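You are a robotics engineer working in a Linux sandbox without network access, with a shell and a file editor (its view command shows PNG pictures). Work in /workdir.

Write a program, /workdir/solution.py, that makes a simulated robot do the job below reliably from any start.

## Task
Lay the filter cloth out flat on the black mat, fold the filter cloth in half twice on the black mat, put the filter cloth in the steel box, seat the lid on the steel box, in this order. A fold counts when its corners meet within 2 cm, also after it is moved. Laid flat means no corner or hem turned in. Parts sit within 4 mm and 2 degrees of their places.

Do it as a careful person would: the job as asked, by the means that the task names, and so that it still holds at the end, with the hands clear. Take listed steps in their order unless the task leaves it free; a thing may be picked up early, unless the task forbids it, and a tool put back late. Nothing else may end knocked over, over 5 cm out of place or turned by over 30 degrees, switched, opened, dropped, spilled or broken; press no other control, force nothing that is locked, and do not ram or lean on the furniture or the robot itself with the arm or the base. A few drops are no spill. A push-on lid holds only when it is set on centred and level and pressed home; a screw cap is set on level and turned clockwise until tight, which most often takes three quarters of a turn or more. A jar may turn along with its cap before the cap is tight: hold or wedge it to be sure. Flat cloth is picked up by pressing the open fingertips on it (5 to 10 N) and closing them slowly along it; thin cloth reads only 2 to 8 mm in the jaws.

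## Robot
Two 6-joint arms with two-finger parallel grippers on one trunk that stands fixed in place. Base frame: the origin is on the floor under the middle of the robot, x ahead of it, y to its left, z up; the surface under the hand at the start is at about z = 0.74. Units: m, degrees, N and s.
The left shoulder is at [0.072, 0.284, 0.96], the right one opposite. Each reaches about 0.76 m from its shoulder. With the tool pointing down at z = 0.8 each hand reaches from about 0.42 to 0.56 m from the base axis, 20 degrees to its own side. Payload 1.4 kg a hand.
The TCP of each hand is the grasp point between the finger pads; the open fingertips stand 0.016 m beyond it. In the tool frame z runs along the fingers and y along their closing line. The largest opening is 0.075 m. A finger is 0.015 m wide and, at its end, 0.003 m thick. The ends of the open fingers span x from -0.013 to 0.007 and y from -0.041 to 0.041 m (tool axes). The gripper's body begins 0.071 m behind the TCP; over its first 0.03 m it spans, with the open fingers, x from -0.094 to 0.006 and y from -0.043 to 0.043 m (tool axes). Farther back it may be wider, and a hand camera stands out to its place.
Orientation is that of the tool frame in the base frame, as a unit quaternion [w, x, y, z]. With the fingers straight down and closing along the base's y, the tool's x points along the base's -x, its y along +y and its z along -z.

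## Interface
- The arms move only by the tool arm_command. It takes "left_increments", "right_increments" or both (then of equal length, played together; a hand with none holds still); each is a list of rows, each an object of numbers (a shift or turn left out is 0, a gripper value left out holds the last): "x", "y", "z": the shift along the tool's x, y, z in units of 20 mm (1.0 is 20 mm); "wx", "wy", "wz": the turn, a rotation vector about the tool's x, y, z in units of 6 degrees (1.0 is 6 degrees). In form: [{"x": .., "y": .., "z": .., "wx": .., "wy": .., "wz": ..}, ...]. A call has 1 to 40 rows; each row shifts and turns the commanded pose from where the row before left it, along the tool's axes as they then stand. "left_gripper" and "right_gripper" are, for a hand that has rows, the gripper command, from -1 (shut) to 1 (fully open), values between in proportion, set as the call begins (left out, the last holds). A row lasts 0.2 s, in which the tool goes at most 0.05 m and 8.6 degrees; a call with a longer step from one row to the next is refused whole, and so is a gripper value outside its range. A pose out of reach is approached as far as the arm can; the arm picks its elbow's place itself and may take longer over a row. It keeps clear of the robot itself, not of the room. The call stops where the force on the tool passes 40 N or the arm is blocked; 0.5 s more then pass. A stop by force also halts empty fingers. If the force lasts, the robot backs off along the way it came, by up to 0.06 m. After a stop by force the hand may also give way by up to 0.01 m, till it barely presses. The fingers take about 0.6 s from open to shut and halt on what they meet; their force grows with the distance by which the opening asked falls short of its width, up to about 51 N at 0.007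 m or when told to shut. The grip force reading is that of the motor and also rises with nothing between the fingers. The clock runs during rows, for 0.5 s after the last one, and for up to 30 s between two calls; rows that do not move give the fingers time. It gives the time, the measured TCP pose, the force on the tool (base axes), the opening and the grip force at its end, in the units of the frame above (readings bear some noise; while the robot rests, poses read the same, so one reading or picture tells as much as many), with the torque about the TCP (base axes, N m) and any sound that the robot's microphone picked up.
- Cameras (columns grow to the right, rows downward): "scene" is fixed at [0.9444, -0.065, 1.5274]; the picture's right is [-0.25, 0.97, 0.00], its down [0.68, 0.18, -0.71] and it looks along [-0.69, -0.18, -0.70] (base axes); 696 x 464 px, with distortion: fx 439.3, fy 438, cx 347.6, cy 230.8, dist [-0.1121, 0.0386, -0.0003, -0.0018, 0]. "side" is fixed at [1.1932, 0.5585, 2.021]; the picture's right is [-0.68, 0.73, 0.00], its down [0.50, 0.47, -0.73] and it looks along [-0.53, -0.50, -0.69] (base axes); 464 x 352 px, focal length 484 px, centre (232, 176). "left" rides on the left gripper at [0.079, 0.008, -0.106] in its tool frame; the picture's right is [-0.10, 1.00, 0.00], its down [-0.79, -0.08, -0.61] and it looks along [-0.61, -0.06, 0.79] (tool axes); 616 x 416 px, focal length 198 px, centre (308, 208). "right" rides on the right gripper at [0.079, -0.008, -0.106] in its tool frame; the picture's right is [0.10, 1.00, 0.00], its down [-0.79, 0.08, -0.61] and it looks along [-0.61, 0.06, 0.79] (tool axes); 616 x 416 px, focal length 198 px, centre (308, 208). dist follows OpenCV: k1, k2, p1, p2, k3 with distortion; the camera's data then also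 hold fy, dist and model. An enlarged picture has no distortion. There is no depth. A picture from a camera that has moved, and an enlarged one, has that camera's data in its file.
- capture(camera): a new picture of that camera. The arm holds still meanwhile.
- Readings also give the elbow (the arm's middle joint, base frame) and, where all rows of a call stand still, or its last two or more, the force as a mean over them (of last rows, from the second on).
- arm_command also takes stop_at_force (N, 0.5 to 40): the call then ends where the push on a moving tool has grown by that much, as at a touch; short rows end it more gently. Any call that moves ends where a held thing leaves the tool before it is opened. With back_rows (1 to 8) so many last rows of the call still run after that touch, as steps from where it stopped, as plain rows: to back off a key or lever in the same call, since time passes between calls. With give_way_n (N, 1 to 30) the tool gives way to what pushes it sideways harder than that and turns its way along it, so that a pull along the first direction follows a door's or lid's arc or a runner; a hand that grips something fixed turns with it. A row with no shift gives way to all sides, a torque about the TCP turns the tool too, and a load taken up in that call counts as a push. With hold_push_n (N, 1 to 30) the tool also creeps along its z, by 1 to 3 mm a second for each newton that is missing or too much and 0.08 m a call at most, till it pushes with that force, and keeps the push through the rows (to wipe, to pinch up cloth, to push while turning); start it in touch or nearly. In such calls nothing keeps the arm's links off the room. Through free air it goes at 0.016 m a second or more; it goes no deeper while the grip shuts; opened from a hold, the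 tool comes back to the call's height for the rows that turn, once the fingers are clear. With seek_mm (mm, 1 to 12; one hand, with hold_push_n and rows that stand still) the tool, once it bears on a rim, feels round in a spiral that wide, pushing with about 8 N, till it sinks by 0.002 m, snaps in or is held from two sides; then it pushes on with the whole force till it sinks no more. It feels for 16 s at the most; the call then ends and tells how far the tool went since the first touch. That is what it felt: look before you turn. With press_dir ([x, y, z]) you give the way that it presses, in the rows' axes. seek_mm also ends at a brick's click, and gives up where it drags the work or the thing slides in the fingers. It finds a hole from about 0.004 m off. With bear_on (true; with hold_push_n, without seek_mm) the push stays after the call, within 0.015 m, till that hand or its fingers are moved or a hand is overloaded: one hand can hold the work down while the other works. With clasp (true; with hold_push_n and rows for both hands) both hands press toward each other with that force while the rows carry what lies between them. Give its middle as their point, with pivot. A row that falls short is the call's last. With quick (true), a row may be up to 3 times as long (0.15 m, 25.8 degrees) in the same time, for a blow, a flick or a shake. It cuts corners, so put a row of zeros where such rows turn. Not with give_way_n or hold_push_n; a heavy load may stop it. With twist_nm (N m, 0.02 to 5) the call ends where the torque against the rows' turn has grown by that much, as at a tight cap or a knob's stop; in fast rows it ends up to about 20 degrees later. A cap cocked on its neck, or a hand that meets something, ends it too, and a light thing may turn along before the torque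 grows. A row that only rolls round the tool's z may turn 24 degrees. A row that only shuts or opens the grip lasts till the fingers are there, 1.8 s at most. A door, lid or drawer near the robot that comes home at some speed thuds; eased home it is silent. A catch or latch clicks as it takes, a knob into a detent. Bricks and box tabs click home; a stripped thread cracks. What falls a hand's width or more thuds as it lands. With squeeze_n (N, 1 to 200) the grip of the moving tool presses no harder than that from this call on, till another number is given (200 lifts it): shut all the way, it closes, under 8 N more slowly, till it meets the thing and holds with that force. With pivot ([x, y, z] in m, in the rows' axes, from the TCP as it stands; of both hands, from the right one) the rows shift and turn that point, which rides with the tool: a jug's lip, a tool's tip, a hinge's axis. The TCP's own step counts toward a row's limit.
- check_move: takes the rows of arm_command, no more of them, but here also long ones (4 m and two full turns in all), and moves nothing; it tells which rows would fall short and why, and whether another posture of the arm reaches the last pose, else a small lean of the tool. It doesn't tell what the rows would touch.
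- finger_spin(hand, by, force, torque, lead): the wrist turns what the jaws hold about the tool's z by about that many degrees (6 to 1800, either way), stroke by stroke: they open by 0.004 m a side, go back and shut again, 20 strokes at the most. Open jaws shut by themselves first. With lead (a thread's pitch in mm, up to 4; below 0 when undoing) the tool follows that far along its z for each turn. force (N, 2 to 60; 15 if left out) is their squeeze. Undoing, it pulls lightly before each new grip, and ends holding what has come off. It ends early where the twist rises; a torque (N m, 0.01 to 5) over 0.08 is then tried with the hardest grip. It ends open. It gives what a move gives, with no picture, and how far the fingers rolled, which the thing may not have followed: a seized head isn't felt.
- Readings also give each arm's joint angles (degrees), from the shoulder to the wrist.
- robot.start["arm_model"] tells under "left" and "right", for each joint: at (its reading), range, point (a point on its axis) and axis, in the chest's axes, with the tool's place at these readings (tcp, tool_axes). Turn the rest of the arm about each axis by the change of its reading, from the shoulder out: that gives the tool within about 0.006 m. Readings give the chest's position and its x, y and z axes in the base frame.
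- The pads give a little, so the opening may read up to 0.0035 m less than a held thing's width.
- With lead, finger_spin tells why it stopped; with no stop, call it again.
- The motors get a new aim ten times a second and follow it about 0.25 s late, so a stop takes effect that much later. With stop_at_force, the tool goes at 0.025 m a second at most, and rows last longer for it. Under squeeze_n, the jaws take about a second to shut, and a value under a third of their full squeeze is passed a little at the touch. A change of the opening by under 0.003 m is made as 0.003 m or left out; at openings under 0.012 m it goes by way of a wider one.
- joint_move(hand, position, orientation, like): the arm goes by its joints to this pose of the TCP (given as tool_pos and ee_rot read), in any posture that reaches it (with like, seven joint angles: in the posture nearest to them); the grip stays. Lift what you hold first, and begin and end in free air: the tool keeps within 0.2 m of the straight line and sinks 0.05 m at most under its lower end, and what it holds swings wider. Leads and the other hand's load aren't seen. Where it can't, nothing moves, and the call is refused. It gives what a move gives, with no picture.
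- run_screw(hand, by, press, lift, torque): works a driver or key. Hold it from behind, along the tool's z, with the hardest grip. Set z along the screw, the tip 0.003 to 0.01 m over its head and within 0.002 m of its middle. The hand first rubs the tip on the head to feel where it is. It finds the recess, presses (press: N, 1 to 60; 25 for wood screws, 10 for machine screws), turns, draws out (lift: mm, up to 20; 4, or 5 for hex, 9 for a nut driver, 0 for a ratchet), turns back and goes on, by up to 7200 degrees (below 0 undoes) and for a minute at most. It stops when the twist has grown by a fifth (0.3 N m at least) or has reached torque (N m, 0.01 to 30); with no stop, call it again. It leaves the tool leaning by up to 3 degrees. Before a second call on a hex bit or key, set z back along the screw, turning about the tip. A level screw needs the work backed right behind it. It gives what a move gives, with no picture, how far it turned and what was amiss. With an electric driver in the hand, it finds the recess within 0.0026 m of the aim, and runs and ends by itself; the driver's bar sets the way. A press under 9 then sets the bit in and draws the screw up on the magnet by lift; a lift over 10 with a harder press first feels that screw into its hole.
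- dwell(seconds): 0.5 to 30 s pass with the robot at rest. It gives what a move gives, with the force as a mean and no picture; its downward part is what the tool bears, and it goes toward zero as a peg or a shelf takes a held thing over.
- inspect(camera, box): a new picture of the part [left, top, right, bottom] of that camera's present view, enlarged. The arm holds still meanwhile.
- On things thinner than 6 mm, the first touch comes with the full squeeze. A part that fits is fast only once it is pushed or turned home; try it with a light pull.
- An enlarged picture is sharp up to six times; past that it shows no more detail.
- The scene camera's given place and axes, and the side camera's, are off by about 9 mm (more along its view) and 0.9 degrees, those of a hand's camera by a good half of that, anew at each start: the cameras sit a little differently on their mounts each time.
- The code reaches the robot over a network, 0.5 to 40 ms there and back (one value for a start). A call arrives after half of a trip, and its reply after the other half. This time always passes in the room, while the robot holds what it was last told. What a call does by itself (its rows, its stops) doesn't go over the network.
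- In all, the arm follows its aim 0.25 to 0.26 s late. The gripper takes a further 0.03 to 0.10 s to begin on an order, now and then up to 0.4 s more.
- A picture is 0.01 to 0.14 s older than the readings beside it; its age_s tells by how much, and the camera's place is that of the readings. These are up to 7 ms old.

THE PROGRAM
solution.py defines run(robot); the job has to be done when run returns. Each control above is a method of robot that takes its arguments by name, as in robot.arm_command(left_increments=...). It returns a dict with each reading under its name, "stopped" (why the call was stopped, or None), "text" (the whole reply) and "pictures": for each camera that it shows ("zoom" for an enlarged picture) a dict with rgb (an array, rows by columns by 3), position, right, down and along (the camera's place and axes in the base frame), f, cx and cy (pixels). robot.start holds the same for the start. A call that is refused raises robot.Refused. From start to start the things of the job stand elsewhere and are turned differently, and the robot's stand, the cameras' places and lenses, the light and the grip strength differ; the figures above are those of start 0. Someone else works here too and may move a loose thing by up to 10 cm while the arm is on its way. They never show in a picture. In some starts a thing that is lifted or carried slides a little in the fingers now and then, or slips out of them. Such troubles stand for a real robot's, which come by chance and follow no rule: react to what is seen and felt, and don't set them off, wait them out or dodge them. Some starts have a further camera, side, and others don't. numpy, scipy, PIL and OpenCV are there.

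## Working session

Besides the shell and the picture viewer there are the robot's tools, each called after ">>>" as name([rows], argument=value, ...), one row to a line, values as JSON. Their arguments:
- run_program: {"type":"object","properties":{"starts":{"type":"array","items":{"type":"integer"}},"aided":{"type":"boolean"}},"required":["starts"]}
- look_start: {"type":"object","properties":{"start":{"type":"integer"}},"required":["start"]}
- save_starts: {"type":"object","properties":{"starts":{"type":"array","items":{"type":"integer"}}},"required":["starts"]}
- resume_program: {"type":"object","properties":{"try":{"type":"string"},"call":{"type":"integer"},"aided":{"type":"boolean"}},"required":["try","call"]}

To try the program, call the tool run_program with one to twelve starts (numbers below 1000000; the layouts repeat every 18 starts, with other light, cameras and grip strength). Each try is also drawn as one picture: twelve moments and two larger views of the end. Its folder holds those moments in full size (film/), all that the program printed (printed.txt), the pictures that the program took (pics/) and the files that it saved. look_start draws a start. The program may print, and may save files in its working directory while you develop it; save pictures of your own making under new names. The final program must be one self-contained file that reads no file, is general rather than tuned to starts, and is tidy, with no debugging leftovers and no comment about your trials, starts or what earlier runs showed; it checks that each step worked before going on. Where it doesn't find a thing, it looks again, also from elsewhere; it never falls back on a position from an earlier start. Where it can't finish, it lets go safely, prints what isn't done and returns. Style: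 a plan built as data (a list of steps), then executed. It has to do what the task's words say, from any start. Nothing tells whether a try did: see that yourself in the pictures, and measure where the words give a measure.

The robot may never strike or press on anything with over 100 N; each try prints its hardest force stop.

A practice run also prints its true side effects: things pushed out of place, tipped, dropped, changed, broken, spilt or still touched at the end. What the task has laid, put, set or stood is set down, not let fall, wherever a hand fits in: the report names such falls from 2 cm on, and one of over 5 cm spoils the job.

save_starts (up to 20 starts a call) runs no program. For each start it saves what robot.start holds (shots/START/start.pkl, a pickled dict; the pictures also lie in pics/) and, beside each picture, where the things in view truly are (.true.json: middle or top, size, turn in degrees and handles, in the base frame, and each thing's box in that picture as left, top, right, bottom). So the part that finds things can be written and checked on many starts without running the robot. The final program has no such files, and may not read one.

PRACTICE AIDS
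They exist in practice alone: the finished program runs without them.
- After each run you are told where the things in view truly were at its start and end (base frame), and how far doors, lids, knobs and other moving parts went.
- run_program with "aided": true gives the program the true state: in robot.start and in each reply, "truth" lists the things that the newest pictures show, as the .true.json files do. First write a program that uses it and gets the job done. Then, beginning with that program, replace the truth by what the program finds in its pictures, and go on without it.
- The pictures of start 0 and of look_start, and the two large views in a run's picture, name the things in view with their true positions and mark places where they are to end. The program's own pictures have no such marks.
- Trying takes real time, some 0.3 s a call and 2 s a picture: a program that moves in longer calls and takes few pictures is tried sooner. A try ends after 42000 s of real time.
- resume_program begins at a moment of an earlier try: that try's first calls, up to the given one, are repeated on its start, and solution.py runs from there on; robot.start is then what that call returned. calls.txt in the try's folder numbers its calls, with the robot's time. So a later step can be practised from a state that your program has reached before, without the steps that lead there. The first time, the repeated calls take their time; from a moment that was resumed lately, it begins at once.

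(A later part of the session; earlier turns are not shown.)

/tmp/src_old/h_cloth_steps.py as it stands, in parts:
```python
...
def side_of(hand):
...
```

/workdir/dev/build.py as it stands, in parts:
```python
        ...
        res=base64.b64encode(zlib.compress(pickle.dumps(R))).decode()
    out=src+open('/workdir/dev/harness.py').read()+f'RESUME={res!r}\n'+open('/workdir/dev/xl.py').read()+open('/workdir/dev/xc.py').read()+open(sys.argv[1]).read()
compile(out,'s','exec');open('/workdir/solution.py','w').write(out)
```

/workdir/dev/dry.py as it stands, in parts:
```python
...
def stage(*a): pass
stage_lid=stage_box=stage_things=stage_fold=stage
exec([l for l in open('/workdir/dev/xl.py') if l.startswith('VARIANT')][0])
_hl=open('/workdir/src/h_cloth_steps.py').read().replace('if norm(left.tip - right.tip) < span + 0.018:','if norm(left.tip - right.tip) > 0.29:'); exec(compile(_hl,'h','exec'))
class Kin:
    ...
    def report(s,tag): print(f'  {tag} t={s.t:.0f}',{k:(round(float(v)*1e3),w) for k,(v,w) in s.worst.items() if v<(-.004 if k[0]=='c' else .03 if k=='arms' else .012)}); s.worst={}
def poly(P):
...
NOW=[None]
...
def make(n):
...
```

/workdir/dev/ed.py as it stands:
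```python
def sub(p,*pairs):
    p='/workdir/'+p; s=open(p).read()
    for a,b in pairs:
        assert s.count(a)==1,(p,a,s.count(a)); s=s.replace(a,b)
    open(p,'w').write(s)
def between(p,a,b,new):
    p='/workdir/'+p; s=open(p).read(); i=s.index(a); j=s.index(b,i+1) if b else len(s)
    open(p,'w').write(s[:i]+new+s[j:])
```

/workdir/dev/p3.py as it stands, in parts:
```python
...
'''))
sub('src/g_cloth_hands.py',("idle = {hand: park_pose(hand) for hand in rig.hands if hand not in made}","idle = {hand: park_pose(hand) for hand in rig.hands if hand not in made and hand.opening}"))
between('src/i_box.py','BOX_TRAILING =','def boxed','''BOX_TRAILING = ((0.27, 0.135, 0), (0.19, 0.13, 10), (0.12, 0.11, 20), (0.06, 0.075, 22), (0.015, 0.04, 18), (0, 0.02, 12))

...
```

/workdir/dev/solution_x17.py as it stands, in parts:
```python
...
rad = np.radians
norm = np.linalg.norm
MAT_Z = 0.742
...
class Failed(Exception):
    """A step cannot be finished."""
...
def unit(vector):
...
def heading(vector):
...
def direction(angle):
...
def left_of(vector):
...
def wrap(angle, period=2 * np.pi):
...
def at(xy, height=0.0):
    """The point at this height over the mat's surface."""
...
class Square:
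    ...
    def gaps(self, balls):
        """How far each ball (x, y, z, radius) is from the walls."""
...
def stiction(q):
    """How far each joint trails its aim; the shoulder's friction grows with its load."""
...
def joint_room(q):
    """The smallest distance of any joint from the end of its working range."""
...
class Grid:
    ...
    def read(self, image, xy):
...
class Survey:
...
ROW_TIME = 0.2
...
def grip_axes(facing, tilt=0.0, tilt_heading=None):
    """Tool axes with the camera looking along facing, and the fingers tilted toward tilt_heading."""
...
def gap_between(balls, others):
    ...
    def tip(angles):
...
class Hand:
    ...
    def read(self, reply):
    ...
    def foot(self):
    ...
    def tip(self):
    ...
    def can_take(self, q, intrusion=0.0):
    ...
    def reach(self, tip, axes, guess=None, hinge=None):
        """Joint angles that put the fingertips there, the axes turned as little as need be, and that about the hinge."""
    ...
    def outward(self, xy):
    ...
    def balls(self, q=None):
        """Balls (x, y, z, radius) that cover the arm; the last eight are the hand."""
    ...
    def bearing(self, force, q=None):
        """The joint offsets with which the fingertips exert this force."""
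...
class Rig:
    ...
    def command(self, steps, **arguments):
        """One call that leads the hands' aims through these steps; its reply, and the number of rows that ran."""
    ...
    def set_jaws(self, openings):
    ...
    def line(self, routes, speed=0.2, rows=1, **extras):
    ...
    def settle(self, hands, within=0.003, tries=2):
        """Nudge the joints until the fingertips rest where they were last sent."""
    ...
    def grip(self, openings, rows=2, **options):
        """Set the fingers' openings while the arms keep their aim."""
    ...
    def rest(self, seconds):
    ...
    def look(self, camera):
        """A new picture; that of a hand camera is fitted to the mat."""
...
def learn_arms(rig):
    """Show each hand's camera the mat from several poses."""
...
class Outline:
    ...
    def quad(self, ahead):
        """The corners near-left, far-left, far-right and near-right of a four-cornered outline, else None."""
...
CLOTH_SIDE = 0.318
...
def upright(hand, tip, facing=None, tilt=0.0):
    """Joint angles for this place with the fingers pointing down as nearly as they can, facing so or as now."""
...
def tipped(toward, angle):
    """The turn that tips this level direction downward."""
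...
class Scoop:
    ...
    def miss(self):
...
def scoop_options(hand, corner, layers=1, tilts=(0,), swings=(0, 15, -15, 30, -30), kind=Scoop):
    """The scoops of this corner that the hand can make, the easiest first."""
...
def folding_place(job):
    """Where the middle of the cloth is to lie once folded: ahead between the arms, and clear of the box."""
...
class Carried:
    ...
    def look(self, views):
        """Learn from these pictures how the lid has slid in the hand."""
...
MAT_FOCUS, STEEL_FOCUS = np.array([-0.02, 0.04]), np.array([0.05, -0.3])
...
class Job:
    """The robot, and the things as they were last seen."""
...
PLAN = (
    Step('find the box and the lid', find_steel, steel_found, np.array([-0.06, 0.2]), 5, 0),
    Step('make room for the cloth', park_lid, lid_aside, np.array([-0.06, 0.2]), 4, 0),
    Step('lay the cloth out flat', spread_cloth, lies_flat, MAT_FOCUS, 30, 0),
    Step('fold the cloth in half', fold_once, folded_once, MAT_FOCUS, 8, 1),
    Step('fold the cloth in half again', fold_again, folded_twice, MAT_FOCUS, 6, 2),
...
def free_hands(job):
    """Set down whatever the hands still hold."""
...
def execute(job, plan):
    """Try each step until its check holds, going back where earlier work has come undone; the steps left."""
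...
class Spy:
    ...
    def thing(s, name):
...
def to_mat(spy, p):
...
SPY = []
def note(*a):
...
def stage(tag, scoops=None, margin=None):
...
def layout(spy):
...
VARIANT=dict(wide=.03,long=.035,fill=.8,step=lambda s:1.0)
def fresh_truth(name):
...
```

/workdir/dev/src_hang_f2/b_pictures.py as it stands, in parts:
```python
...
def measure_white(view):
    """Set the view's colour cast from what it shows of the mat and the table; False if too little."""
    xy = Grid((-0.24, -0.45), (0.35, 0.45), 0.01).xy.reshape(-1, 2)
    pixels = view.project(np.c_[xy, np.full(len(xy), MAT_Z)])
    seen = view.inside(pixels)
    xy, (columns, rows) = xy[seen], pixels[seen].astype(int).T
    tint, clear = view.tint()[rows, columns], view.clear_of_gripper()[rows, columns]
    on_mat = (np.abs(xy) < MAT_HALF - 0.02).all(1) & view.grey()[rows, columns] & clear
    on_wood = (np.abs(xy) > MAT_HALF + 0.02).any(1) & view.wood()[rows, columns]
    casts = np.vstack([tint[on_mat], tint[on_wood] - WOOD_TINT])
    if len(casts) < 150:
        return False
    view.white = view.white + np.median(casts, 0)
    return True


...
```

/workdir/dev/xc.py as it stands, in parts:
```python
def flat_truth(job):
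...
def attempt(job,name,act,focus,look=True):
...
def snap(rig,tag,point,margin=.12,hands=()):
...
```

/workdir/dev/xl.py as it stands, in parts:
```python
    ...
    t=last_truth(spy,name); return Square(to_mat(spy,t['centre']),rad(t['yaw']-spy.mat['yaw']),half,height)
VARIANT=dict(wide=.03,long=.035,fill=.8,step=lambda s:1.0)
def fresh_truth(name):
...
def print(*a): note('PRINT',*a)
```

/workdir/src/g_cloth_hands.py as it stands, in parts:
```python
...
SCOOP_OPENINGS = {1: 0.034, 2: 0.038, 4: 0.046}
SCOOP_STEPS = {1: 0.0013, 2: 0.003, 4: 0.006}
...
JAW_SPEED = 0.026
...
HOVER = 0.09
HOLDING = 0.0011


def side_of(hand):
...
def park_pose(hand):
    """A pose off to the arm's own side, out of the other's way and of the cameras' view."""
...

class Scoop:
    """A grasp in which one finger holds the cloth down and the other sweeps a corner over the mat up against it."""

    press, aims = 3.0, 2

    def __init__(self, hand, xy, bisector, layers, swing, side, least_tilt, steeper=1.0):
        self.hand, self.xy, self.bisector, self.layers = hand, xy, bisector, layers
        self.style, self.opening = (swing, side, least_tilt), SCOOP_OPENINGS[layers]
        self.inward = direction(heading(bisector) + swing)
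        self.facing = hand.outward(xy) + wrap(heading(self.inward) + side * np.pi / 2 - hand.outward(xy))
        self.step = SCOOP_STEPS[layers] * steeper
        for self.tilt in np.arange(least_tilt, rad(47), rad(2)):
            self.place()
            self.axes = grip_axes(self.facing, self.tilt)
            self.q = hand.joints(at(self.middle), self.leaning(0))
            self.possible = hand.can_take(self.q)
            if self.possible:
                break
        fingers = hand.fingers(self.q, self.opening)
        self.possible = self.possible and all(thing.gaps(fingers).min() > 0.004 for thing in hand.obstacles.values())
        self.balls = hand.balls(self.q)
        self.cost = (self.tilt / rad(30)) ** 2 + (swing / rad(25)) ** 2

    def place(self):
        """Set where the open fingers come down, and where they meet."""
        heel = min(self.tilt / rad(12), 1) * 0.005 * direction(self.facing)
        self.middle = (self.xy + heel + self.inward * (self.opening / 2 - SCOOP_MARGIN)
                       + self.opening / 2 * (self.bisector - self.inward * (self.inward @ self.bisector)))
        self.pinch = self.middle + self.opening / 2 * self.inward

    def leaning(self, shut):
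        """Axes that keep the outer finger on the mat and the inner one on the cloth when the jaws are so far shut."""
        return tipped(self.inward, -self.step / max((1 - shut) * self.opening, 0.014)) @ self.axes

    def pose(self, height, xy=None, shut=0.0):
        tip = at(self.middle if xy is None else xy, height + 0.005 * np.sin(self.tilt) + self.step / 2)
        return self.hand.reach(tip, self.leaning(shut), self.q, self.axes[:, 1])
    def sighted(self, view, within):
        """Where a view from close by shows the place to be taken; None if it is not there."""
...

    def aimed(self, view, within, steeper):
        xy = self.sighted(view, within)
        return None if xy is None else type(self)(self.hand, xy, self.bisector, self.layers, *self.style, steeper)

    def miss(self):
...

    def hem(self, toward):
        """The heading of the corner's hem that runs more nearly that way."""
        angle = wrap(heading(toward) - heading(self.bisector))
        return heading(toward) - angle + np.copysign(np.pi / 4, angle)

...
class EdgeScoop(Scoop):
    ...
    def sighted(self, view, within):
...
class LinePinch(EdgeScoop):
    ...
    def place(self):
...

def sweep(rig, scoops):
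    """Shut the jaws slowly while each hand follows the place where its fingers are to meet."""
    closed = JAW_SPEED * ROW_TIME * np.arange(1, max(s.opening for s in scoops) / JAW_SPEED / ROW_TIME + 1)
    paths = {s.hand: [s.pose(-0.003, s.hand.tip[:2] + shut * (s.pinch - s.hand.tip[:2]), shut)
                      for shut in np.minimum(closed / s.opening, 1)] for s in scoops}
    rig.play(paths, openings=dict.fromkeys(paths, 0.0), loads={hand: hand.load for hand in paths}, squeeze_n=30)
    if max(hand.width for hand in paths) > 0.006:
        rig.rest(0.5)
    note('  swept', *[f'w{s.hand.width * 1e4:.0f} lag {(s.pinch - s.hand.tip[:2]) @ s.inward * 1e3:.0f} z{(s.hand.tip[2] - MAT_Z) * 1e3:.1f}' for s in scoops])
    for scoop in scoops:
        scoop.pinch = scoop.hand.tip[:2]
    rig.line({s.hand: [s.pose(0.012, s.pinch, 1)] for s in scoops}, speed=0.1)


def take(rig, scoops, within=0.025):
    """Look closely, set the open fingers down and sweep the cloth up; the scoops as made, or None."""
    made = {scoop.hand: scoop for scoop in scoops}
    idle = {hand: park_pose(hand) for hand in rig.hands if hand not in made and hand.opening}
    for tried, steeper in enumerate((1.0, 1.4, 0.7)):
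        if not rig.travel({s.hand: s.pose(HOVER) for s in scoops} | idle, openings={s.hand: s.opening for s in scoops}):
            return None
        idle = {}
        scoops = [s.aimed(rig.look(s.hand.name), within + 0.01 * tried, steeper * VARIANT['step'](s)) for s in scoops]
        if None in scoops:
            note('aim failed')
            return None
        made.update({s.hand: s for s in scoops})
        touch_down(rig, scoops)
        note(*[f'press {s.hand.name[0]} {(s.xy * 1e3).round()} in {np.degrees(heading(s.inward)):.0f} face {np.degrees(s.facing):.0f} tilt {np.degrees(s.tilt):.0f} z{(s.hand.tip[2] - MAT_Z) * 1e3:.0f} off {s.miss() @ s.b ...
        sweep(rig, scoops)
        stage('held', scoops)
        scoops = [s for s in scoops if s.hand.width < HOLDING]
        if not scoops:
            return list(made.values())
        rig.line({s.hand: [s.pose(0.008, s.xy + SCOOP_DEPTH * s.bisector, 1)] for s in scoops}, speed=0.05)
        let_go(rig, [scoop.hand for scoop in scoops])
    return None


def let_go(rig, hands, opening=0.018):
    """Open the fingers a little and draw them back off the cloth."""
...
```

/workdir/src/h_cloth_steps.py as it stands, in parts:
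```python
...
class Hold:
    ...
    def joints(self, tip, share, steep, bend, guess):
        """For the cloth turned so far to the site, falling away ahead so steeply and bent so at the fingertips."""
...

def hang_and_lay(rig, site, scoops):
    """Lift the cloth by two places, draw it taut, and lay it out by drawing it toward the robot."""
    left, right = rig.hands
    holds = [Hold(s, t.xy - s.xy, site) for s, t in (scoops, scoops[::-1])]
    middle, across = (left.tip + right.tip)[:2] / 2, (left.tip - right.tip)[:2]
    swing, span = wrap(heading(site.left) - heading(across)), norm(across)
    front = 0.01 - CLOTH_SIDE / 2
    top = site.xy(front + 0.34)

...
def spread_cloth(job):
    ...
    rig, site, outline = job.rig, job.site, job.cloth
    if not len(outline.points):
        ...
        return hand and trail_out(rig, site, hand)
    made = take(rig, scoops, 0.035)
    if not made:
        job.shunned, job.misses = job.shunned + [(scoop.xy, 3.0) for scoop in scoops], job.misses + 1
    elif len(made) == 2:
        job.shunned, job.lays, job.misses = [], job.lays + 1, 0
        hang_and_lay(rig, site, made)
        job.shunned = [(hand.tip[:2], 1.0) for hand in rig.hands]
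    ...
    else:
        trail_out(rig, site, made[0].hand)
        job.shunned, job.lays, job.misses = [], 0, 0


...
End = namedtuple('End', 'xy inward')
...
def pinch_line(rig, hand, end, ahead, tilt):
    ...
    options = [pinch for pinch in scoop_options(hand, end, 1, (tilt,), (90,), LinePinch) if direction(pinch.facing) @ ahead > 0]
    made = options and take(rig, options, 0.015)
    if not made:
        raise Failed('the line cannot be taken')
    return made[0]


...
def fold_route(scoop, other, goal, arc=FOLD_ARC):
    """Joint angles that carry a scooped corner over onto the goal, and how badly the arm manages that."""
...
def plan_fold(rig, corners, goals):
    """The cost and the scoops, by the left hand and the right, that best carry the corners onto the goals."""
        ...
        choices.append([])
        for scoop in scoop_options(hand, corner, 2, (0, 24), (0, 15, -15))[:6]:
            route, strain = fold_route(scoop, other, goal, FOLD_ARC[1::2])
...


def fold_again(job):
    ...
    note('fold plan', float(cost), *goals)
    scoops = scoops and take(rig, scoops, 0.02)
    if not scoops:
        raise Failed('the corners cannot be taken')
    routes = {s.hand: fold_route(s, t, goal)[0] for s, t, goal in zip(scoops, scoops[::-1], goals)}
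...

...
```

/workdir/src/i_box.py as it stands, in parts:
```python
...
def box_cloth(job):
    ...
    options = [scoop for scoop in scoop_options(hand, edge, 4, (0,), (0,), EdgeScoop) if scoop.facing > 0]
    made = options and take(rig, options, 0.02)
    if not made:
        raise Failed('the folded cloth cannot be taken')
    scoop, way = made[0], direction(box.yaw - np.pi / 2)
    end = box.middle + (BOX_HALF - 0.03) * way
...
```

```bash
cd /workdir && cp -r src dev/src_026 && python3 - <<'E'
import sys; sys.path.insert(0,'dev')
from ed import *
between('src/g_cloth_hands.py','class Scoop:','    def place(self):','''class Scoop:
    """A grasp in which one finger holds the cloth down and the other sweeps a corner over the mat up against it."""

    press, aims, lead, narrowest, slide = 3.0, 2, 0.0, 0.014, 0.85

    def __init__(self, hand, xy, bisector, layers, swing, side, least_tilt):
        self.hand, self.bisector, self.layers, self.least_tilt = hand, bisector, layers, least_tilt
        self.opening, self.step, self.swing = SCOOP_OPENINGS[layers], SCOOP_STEPS[layers], swing
        self.inward = direction(heading(bisector) + swing)
        self.facing = hand.outward(xy) + wrap(heading(self.inward) + side * np.pi / 2 - hand.outward(xy))
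        self.aim_at(xy)

    def aim_at(self, xy):
        """Take this as the place to be grasped, and tilt the fingers until the arm has room to spare there."""
        hand, self.xy = self.hand, xy
        for self.tilt in np.arange(self.least_tilt, rad(49), rad(2)):
            self.place()
            self.axes = grip_axes(self.facing, self.tilt)
            self.q = hand.joints(at(self.middle), self.leaning(0))
            lifted = hand.joints(at(self.pinch, 0.015), self.leaning(1))
            self.possible = hand.can_take(self.q) and joint_room(lifted) > rad(2)
            if self.possible and min(self.q[2], lifted[2]) > ELBOW_SPARE:
                break
        fingers = hand.fingers(self.q, self.opening)
        self.possible = self.possible and all(thing.gaps(fingers).min() > 0.004 for thing in hand.obstacles.values())
        self.balls = hand.balls(self.q)
        self.cost = (self.tilt / rad(30)) ** 2 + (self.swing / rad(25)) ** 2

''')
sub('src/g_cloth_hands.py',
 ('HOLDING = 0.0011\n','HOLDING = 0.0011\nELBOW_SPARE = rad(37)\n'),
 ('max((1 - shut) * self.opening, 0.014)','max((1 - shut) * self.opening, self.narrowest)'),
 ('''    def aimed(self, view, within, steeper):
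        xy = self.sighted(view, within)
        return None if xy is None else type(self)(self.hand, xy, self.bisector, self.layers, *self.style, steeper)
''','''    def aimed(self, view, within):
        xy = self.sighted(view, within)
        if xy is not None:
            self.aim_at(xy)
        return xy is not None
'''),
 ('''    def hem(self, toward):''','''    def sweeping(self, shares):
        """Joint aims with which the sticking joints slide the fingers to their meeting place, as the jaws shut so far."""
        hand, start = self.hand, self.hand.tip[:2]
        path = np.array([self.pose(-0.003, start + shut * (self.pinch - start), shut) for shut in shares])
        moves, usual = path[-1] - path[0], stiction(hand.q)
        ways = np.where(np.abs(moves) > rad(0.5), np.sign(moves), np.sign(hand.aim - hand.q))
        if not self.slide:
            ways = np.where(np.abs(hand.load) > 0.5 * usual, np.sign(hand.load), ways)
        pull = hand.bearing(np.r_[self.inward, 0])
        pull = pull * self.lead / norm(hand.pose(hand.q + pull)[0] - hand.tip)
        hand.goal, hand.load = path[-1], hand.load + pull
        return list(path + hand.load + ways * usual * np.where(ways * hand.load < 0, self.slide or 1, 1))

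    def hem(self, toward):'''),
 ('''    for tried, steeper in enumerate((1.0, 1.4, 0.7)):
''','''    for tried, steeper in enumerate((1.0, 1.4, 0.5)):
'''),
 ('''        scoops = [s.aimed(rig.look(s.hand.name), within + 0.01 * tried, steeper * VARIANT['step'](s)) for s in scoops]
        if None in scoops:
            note('aim failed')
            return None
        made.update({s.hand: s for s in scoops})
''','''        for scoop in scoops:
            scoop.step *= steeper
            stage_variant(scoop, tried)
            if not scoop.aimed(rig.look(scoop.hand.name), within + 0.01 * tried):
                note('aim failed')
                return None
'''),
 ('''    made = {scoop.hand: scoop for scoop in scoops}
    idle = {hand: park_pose(hand) for hand in rig.hands if hand not in made and hand.opening}
''','''    idle = {hand: park_pose(hand) for hand in rig.hands if all(s.hand is not hand for s in scoops) and hand.opening}
'''),
 ('''            return list(made.values())
''','''            return True
'''),
 ('''        let_go(rig, [scoop.hand for scoop in scoops])
    return None
''','''        let_go(rig, [scoop.hand for scoop in scoops])
    return False
'''),
 ('''openings={s.hand: s.opening for s in scoops}):
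            return None''','''openings={s.hand: s.opening for s in scoops}):
            return False'''),
 ('''                note('aim failed')
                return None''','''                note('aim failed')
                return False'''),
 ('the scoops as made, or None."""','whether all hands hold it."""'),
 ("        sweep(rig, scoops)\n        stage('held', scoops)\n","        stage_scoop('down', scoops)\n        sweep(rig, scoops)\n        stage_scoop('held', scoops)\n"),
)
between('src/g_cloth_hands.py','def sweep(rig, scoops):','def take(','''def sweep(rig, scoops):
    """Shut the jaws slowly while each hand follows the place where its fingers are to meet."""
    closed = JAW_SPEED * ROW_TIME * np.arange(max(s.opening for s in scoops) / JAW_SPEED / ROW_TIME + 2)
    aims = {s.hand: s.sweeping(np.minimum(closed / s.opening, 1)) for s in scoops}
    rig.command({hand: list(np.linspace(hand.aim, path[0], 3)[1:]) for hand, path in aims.items()})
    stage_scoop('ready', scoops)
    rig.command({hand: path[1:] for hand, path in aims.items()}, **rig.set_jaws(dict.fromkeys(aims, 0.0)), squeeze_n=30)
    if max(hand.width for hand in aims) > 0.006:
        rig.rest(0.5)
    note('  swept', *[f'w{s.hand.width * 1e4:.0f} lag {(s.pinch - s.hand.tip[:2]) @ s.inward * 1e3:.0f} z{(s.hand.tip[2] - MAT_Z) * 1e3:.1f}' for s in scoops])
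    stage_scoop('shut', scoops)
    for scoop in scoops:
        scoop.pinch = scoop.hand.tip[:2]
    rig.line({s.hand: [s.pose(0.016, s.pinch, 1)] for s in scoops}, speed=0.1)


''')
sub('src/h_cloth_steps.py',
 ('''    made = take(rig, scoops, 0.035)
    if not made:
''','''    if not take(rig, scoops, 0.035):
'''),
 ('elif len(made) == 2:','elif len(scoops) == 2:'),('hang_and_lay(rig, site, made)','hang_and_lay(rig, site, scoops)'),('made[0].hand)\n        job','scoops[0].hand)\n        job'),
 ('''    made = options and take(rig, options, 0.015)
    if not made:
        raise Failed('the line cannot be taken')
    return made[0]''','''    if not options or not take(rig, options, 0.015):
        raise Failed('the line cannot be taken')
    return options[0]'''),
 ('''    scoops = scoops and take(rig, scoops, 0.02)
    if not scoops:
''','''    if not scoops or not take(rig, scoops, 0.02):
'''))
sub('src/i_box.py',('''    made = options and take(rig, options, 0.02)
    if not made:
''','''    if not options or not take(rig, options, 0.02):
'''),('scoop, way = made[0],','scoop, way = options[0],'))
E
cat dev/an49.py | head -40; sed -n 1,60p src/b_pictures.py
```

```text
import sys; A=sys.argv[1:]; sys.argv=['x']; __name__='m'
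exec(open('/workdir/dev/dry.py').read())
for n in map(int,A):
  r,rig=make(n); L,R=rig.hands; cy=-(L.foot[1]+R.foot[1])/2; fx=L.foot[0]-.06
  for xn in (.285,.30,.318):
   row=[]
   for yc in (0,.015,.03,.045):
    a=direction(0); l=left_of(a); c=np.array([fx+xn+.162,yc-cy])
    far=[End(c+.162*a+s*.081*l,unit(-a-s*l)) for s in(1,-1)]; near=[c-.162*a+s*.081*l for s in(1,-1)]
    cost,S=plan_fold(rig,far,near)
    if not S: row.append('none'); continue
    Q=[fold_route(s,t,g) for s,t,g in zip(S,S[::-1],near)]
    row.append(f'{cost:4.1f} t{np.degrees(S[0].tilt):.0f},{np.degrees(S[1].tilt):.0f} s{Q[0][1]:.1f},{Q[1][1]:.1f}')
   print(n,xn,' | '.join(row))


# ---------------------------------------------------------------- pictures

WOOD_TINT = np.array([0.225, 0.33])
CLOTH_TINT = np.array([0.06, 0.18])
GRIPPER_TINT = np.array([0.035, 0.035])
GRIPPER_OUTLINE = np.array([[-0.36, -0.22], [-0.86, 0.40], [-0.62, 0.85], [-0.45, 1.1], [0.45, 1.1],
                            [0.62, 0.85], [0.86, 0.40], [0.36, -0.22]])


class View:
    """One picture with its lens and its camera's pose in the mat frame."""

    def __init__(self, camera, data):
        self.camera, self.rgb = camera, data['rgb']
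        self.focal = np.array([data['f'], data.get('fy', data['f'])])
        self.centre = np.array([data['cx'], data['cy']])
        self.lens = np.array(data.get('dist', np.zeros(5)), float)
        self.read_place = np.array(data['position'], float)
        self.read_axes = Rotation.from_matrix(np.column_stack([data['right'], data['down'], data['along']])).as_matrix()
        self.place, self.axes = self.read_place, self.read_axes
        self.white = np.zeros(2)
        self.q, self.hidden = None, np.zeros(self.rgb.shape[:2], bool)
        self.logs = np.log(cv2.GaussianBlur(self.rgb.astype(np.float32), (0, 0), 0.8) + 4)

    def project(self, points, pose=None):
        place, axes = pose or (self.place, self.axes)
        local = (np.asarray(points, float) - place) @ axes
        flat = local[..., :2] / np.maximum(local[..., 2:], 1e-3)
        if self.lens.any():
            k1, k2, p1, p2, k3 = self.lens
            x, y = flat[..., 0], flat[..., 1]
            r2 = np.minimum(x * x + y * y, 2.0)
            gain = 1 + k1 * r2 + k2 * r2 ** 2 + k3 * r2 ** 3
            flat = np.stack([x * gain + 2 * p1 * x * y + p2 * (r2 + 2 * x * x),
                             y * gain + p1 * (r2 + 2 * y * y) + 2 * p2 * x * y], -1)
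        return flat * self.focal + self.centre

    def rays(self, pixels):
        pixels = np.asarray(pixels, float)
        flat = (pixels - self.centre) / self.focal
        if self.lens.any():
            flat = cv2.undistortPoints(flat.reshape(-1, 1, 2), np.eye(3), self.lens).reshape(flat.shape)
        return unit(np.concatenate([flat, np.ones_like(flat[..., :1])], -1) @ self.axes.T)

    def on_plane(self, pixels, z=MAT_Z):
        rays = self.rays(pixels)
        return self.place + rays * (z - self.place[2]) / np.minimum(rays[..., 2:], -1e-3)

    def inside(self, pixels, margin=1):
        height, width = self.rgb.shape[:2]
        return ((pixels > margin) & (pixels < np.array([width, height]) - margin)).all(-1)

    def sample(self, image, pixels):
        return map_coordinates(image, [pixels[..., 1] - 0.5, pixels[..., 0] - 0.5], order=1, mode='nearest')

    def tint(self):
        """Log colour ratios red/green and green/blue, free of the camera's colour cast."""
        return self.logs[..., :2] - self.logs[..., 1:] - self.white.astype(np.float32)
```

```bash
cd /workdir && python3 - <<'E'
import sys; sys.path.insert(0,'dev')
from ed import *
sub('src/h_cloth_steps.py',("scoop_options(hand, corner, 2, (0, 24), (0, 15, -15))[:6]","scoop_options(hand, corner, 2, (0, 24), (side_of(hand) * VARIANT['swing'],))"))
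sub('dev/xl.py',("step=lambda s:1.0)","swing=0)"))
sub('dev/dry.py',("stage_fold=stage","stage_fold=stage_scoop=stage_variant=stage"))
E
cat > dev/an52.py <<'E'
import sys; A=sys.argv[1:]; sys.argv=['x']; __name__='m'
exec(open('/workdir/dev/dry.py').read())
for n in map(int,A):
  r,rig=make(n); L,R=rig.hands; cy=-(L.foot[1]+R.foot[1])/2; fx=L.foot[0]-.06
  for xn,yc in ((.305,0),(.325,0),(.325,.045)):
   for sw in (0,22,45):
    VARIANT['swing']=sw
    a=direction(0); l=left_of(a); c=np.array([fx+xn+.162,yc-cy])
    far=[End(c+.162*a+s*.081*l,unit(-a-s*l)) for s in(1,-1)]; near=[c-.162*a+s*.081*l for s in(1,-1)]
    cost,S=plan_fold(rig,far,near)
    if not S: print(n,xn,yc,sw,'none'); continue
    Q=[fold_route(s,t,g) for s,t,g in zip(S,S[::-1],near)]
    print(n,xn,yc,sw,f'{cost:4.1f} t{np.degrees(S[0].tilt):.0f},{np.degrees(S[1].tilt):.0f} s{Q[0][1]:.1f},{Q[1][1]:.1f}','gap',round(1e3*min(gap_between(L.balls(a),R.balls(b)) for a,b in zip(Q[0][0],Q[1][0]))))
    if xn==.305: print(np.degrees([S[0].q]+Q[0][0]).round().astype(int).tolist())
E
python3 dev/an52.py 12
```

```text
12 0.305 0 0  2.6 t34,34 s0.0,0.0 gap 83
[[-18, 72, 45, 33, -18, -20], [-18, 53, 83, 0, -25, -23], [-17, 44, 95, -8, -31, -27], [-16, 31, 113, -19, -41, -39], [-17, 22, 128, -23, -48, -53], [-19, 18, 138, -24, -50, -72], [-23, 19, 147, -27, -46, -91], [-29, 24, 154, -38, -37, -99], [-33, 27, 157, -45, -32, -100]]
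12 0.305 0 22 14.8 t30,30 s1.1,1.1 gap 102
[[-21, 71, 46, 33, -5, 0], [-19, 51, 93, -18, -18, -1], [-16, 44, 106, -34, -29, -4], [-13, 40, 122, -58, -49, -13], [-11, 37, 131, -67, -65, -29], [-12, 30, 134, -34, -75, -75], [-16, 27, 137, -11, -66, -111], [-24, 25, 148, -24, -49, -111], [-29, 26, 151, -29, -41, -111]]
12 0.305 0 45 26.3 t28,28 s7.1,9.0 gap 94
[[-23, 74, 40, 39, 7, 22], [-19, 53, 83, -3, -12, 24], [-17, 47, 112, -51, -21, 20], [-12, 49, 122, -82, -46, 20], [-10, 44, 128, -82, -63, 17], [-10, 46, 129, -82, -78, 14], [-11, 50, 132, -71, -78, 34], [-12, 51, 133, -49, -74, 30], [-25, 32, 126, 9, -49, -55]]
12 0.325 0 0  3.6 t40,40 s0.0,0.0 gap 96
12 0.325 0 22 18.3 t34,34 s1.4,1.4 gap 102
12 0.325 0 45 26.8 t32,32 s9.0,9.1 gap 94
12 0.325 0.045 0  3.6 t36,42 s0.2,0.0 gap 94
12 0.325 0.045 22 15.4 t30,38 s3.2,1.1 gap 102
12 0.325 0.045 45 24.9 t28,38 s9.1,9.2 gap 94
```

```bash
cd /workdir && cat > dev/xs.py <<'E'
REC=[]; RNG=[np.random.default_rng(0)]
def stage_fold(tag,scoops):
    rig=SPY[0].rig; snap(rig,tag,np.mean([s.hand.tip for s in scoops],0)*[1,1,0]+[0,0,MAT_Z+.03],.2,[s.hand for s in scoops])
def vary(s,**k):
    for a,v in k.items(): setattr(s,a,v[RNG[0].integers(len(v))] if isinstance(v,tuple) else v)
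    s.aim_at(s.xy); return s
def stage_scoop(tag,scoops):
    spy=SPY[0]
    for s in scoops:
        if isinstance(s,LinePinch): continue
        if tag=='down':
            s.rec=dict(kind=getattr(s,'name',type(s).__name__),hand=s.hand.name,**{k:getattr(s,k) for k in 'xy bisector inward layers opening step lead slide press narrowest tilt facing swing middle pinch'.split()}); REC.append(s.rec); spy.extra=REC
        d=s.rec[tag]=dict(pose=s.hand.pose(),w=s.hand.width,F=s.hand.force.copy(),q=s.hand.q.copy(),n=spy.n)
        if tag!='ready' and (s.layers>1 or tag!='shut'):
            spy.inspect(camera=s.hand.name,box=[218,120,398,242]); d['pic']=spy.n
            if spy.truth: d['C']=to_mat(spy,fresh_truth('filter cloth')['own_corners'])
            if tag in('held','high') and 'C' in d:
                t,A=d['pose']; k=np.argsort(norm(d['C']-t,axis=1))[:s.layers]; r=s.rec
                note(f"   {tag} {r['kind']} {s.hand.name[0]} sw{np.degrees(s.swing):.0f} op{s.opening*1e3:.0f} st{s.step*1e3:.1f} ld{s.lead*1e3:.0f} sl{s.slide} | w{s.hand.width*1e4:.0f} z{(t[2]-MAT_Z)*1e3:.0f} pinch {(s.pinch-s.xy)@s.inward*1e3:.0f} tool",(d['C'][k]-t)@A)
def caught(s):
    d=s.rec.get('high') or s.rec['held']; t,A=d['pose']; k=np.argsort(norm(d['C']-t,axis=1))[:s.layers]; L=(d['C'][k]-t)@A
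    return (d['C'][k][:,2]>t[2]-.006).all() and (np.abs(L[:,1])<.007).all()
def undo(rig,scoops):
    home={s:s.pinch-((s.pinch-s.xy)@s.inward-.015)*s.inward for s in scoops}
    rig.line({s.hand:[s.pose(.004,home[s],1)] for s in scoops},speed=.06)
    rig.grip({s.hand:.016 for s in scoops})
    rig.line({s.hand:[s.pose(.005,home[s]-.024*s.inward),s.pose(.04,home[s]-.024*s.inward)] for s in scoops},speed=.08)
E
cat > dev/x18.py <<'E'
exec_=None
def stage_variant(s,tried):
    if s.layers==1 and type(s) is Scoop: vary(s,lead=(0,.006),slide=(0,.85))
    elif s.layers==2 and not hasattr(s,'name'): s.name='F2'; vary(s,lead=(.004,.010),step=(.002,.0028),opening=.038)
def hem_trials(job):
    rig=job.rig; rng=RNG[0]
    for what in 'far near m1 m3 m2 m4 far near far near'.split():
        if rig.time>400: break
        C=corners_now()[:,:2]; C=C[np.argsort(C[:,0])]; near,far=C[:2].mean(0),C[2:].mean(0)
        along=unit(far-near); across=left_of(along)*np.sign(left_of(along)@(job.cloth.middle-near)); hand=rig.left if across[1]<0 else rig.right
        if what[0]=='m':
            xy=near+(far-near)*{'1':.27,'2':.43,'3':.59,'4':.75}[what[1]]; O=scoop_options(hand,End(xy,across),2,(rng.choice([0,30]),),(0,),EdgeScoop)
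        else:
            xy,b=(far,unit(across-along)) if what=='far' else (near,unit(across+along))
            O=scoop_options(hand,End(xy,b),2,(0,),(np.sign(wrap(heading(across)-heading(b)))*rng.choice([0,22,45]),))
        O=[s for s in O if direction(s.facing)@along>0] or O
        if not O: note('no option',what); continue
        s=vary(O[0],name=what,lead=(0,.008,.015),step=(.0015,.0023,.0032),opening=(.038,.048),slide=(0,.85,.85),narrowest=(.014,.022))
        note('####','hem trial',what)
        if take(rig,[s],.025):
            rig.line({hand:[s.pose(.035,s.pinch,1)]},speed=.1); stage_scoop('high',[s]); undo(rig,[s])
def fold_checked(job):
    rig=job.rig
    for k in range(3):
        near_left,far_left,far_right,near_right=job.cloth.quad(job.site.ahead); goals=(near_left.xy,near_right.xy)
        cost,scoops=plan_fold(rig,(far_left,far_right),goals); note('fold plan',float(cost),*goals)
        if not scoops or not take(rig,scoops,.02): raise Failed('not taken')
        C=corners_now()[:,:2]; hem=min(scoops,key=lambda s:norm(C-s.xy,axis=1).min())
        if caught(hem) or k==2: break
        note('MISSED'); undo(rig,scoops); job.look(MAT_FOCUS)
    routes={s.hand:fold_route(s,t,goal)[0] for s,t,goal in zip(scoops,scoops[::-1],goals)}
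    if not rig.line(routes,speed=.12): raise Failed('lost')
    rig.settle(rig.hands); stage_fold('end',scoops); let_go(rig,rig.hands)
class Across(Scoop):
    def place(self): self.middle=self.pinch=self.xy+(self.opening/2-.009)*self.bisector; self.step=0.
    def amiss(self,rig): return norm(self.miss())>.005
def packet_trial(job,what):
    rig=job.rig; Q=job.cloth.quad(job.site.ahead)
    if Q is None: raise Failed('no quad')
    P=np.array([c.xy for c in Q]); k=int(norm(P-corners_now()[:,:2].mean(0),axis=1).argmin())
    loose,centre=P[k],P[(k+2)%4]; stack,f2end=sorted((P[(k+1)%4],P[(k+3)%4]),key=lambda p:p[0])
    a,b=unit(loose-stack),unit(centre-stack); a=left_of(b)*np.sign(left_of(b)@a)
    xy,inward,kind,swing,L={'side':((stack+centre)/2,a,EdgeScoop,0,.15),'stack':(stack,unit(a+b),Scoop,np.sign(wrap(heading(a)-heading(a+b)))*45,.2),'centre':(centre,unit(a-b),Scoop,0,.21),
        'loose':(loose,unit(b-a),Scoop,np.sign(wrap(heading(-a)-heading(b-a)))*45,.2),'across':(centre,unit(a-b),Across,90,.2),'f2':((centre+f2end)/2,-b,EdgeScoop,0,.15)}[what]
    O=sorted([s for h in rig.hands for s in scoop_options(h,End(xy,inward),4,(0,),(swing,),kind)],key=lambda s:s.cost+(wrap(s.facing-s.hand.outward(xy))/rad(90))**2)
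    if not O: raise Failed('no option')
    s=vary(O[0],name=what,lead=0. if kind is Across else (.004,.012),step=(.003,.0045),opening=.064 if kind is Across else (.046,.056)); C0=corners_now()
    if not take(rig,[s],.025): raise Failed('not taken')
    s.rec['C0']=C0+[0,0,MAT_Z]; way=-s.bisector; hand=s.hand; end=s.xy-.012*way+(s.pinch-s.xy)@left_of(way)*left_of(way)
    def go(stops):
        route=[hand.q]
        for back,h,tr in stops: route.append(hand.reach(at(end-back*way,h),tipped(way,rad(tr))@s.axes,route[-1]))
        if not rig.line({hand:route[1:]},speed=.14): raise Failed('lost')
    go([(.2*L,.45*L,0),(.55*L,.85*L,0),(.9*L,L+.02,0),(1.1*L,L+.015,0)]); stage_fold('hang',[s]); s.rec['hang']=corners_now()+[0,0,MAT_Z]
    go([(.85*L,.85*L,10),(.5*L,.55*L,20),(.16*L,.2*L,20),(0,.014,15)])
    rig.grip({hand:.022}); rig.line({hand:[upright(hand,at(hand.tip[:2]+.006*way,h)) for h in (.05,.1)]},speed=.12)
    s.rec['C1']=corners_now()+[0,0,MAT_Z]
def experiment(spy,rig,resumed):
    global TIME_LIMIT
    TIME_LIMIT=215
    n=layout(spy); rng=RNG[0]=np.random.default_rng(n+100); note(n)
    learn_arms(rig); job=Job(rig)
    if execute(job,PLAN[:2]+(PLAN[2]._replace(check=flat_truth),)): return
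    if not attempt(job,'fold the cloth in half',fold_once,MAT_FOCUS) and not (flat_truth(job) and attempt(job,'fold the cloth in half',fold_once,MAT_FOCUS)): return
    if n in (1,2,5,7,15,16): return hem_trials(job)
    if not attempt(job,'fold the cloth in half again',fold_checked,MAT_FOCUS): return
    for what in list(rng.permutation(['side','centre','stack']))+list(rng.permutation(['loose','across','f2','side'])):
        if rig.time>390: break
        attempt(job,'put packet '+what,lambda job:packet_trial(job,what),MAT_FOCUS)
E
sed -i "s#open('/workdir/dev/xc.py').read()+#open('/workdir/dev/xc.py').read()+open('/workdir/dev/xs.py').read()+#" dev/build.py && sed -i '1d' dev/x18.py && python3 dev/build.py dev/x18.py && cat > dev/dry18.py <<'E'
import sys; A=sys.argv[1:]; sys.argv=['x']; __name__='m'
exec(open('/workdir/dev/dry.py').read())
exec(open('/workdir/dev/xs.py').read()); exec(open('/workdir/dev/x18.py').read())
def stage_scoop(tag,S):
    for s in S: s.rec={}
def stage_fold(*a): pass
def caught(s): return True
for n in map(int,A):
  for sd in (1,-1):
    r,rig=make(n); job=Job(rig); site=job.site; job.box,job.lid=rig.obstacles['box'],rig.obstacles['lid']; job.look(MAT_FOCUS); c=folding_place(job)-[CLOTH_SIDE/2,0]; r.report('s')
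    def go(f,o,tag):
        job.cloth=NOW[0]=o; rig.time=r.t=0
        try: f(job)
        except Failed as e: print('  FAILED',e)
        free_hands(job); job.look(MAT_FOCUS); r.report(tag)
    S=poly(c+np.array([(0,-.081),(.324,-.081),(.324,.081),(0,.081)])); P=poly(c+np.array([(0,-.081),(.16,-.081),(.16,.081),(0,.081)]))
    corners_now=lambda:np.c_[c+np.array([(0,sd*.081)]*2+[(.324,sd*.081)]*2),np.zeros(4)]
    go(hem_trials,S,'hem'); go(fold_checked,S,'f2')
    corners_now=lambda:np.c_[c+np.array([(0,sd*.081)]*4),np.zeros(4)]
    for w in 'side centre stack loose across f2'.split(): go(lambda j:packet_trial(j,w),P,w)
E
time python3 dev/dry18.py 12 2>&1 | cut -c1-250
```

```text
  s t=3 {}
  hem t=198 {}
    fold plan 2.568888888889084 [-0.178  0.101] [-0.178 -0.061]
  f2 t=28 {}
  side t=26 {}
  centre t=26 {}
  stack t=27 {}
  loose t=27 {}
  across t=31 {}
  f2 t=30 {}
  s t=3 {}
  hem t=190 {}
    fold plan 2.568888888889084 [-0.178  0.101] [-0.178 -0.061]
  f2 t=28 {}
  side t=26 {}
  centre t=26 {}
  stack t=28 {}
  loose t=27 {}
  across t=31 {}
  f2 t=29 {}
real	0m17.499s
user	0m17.577s
sys	0m0.108s
```

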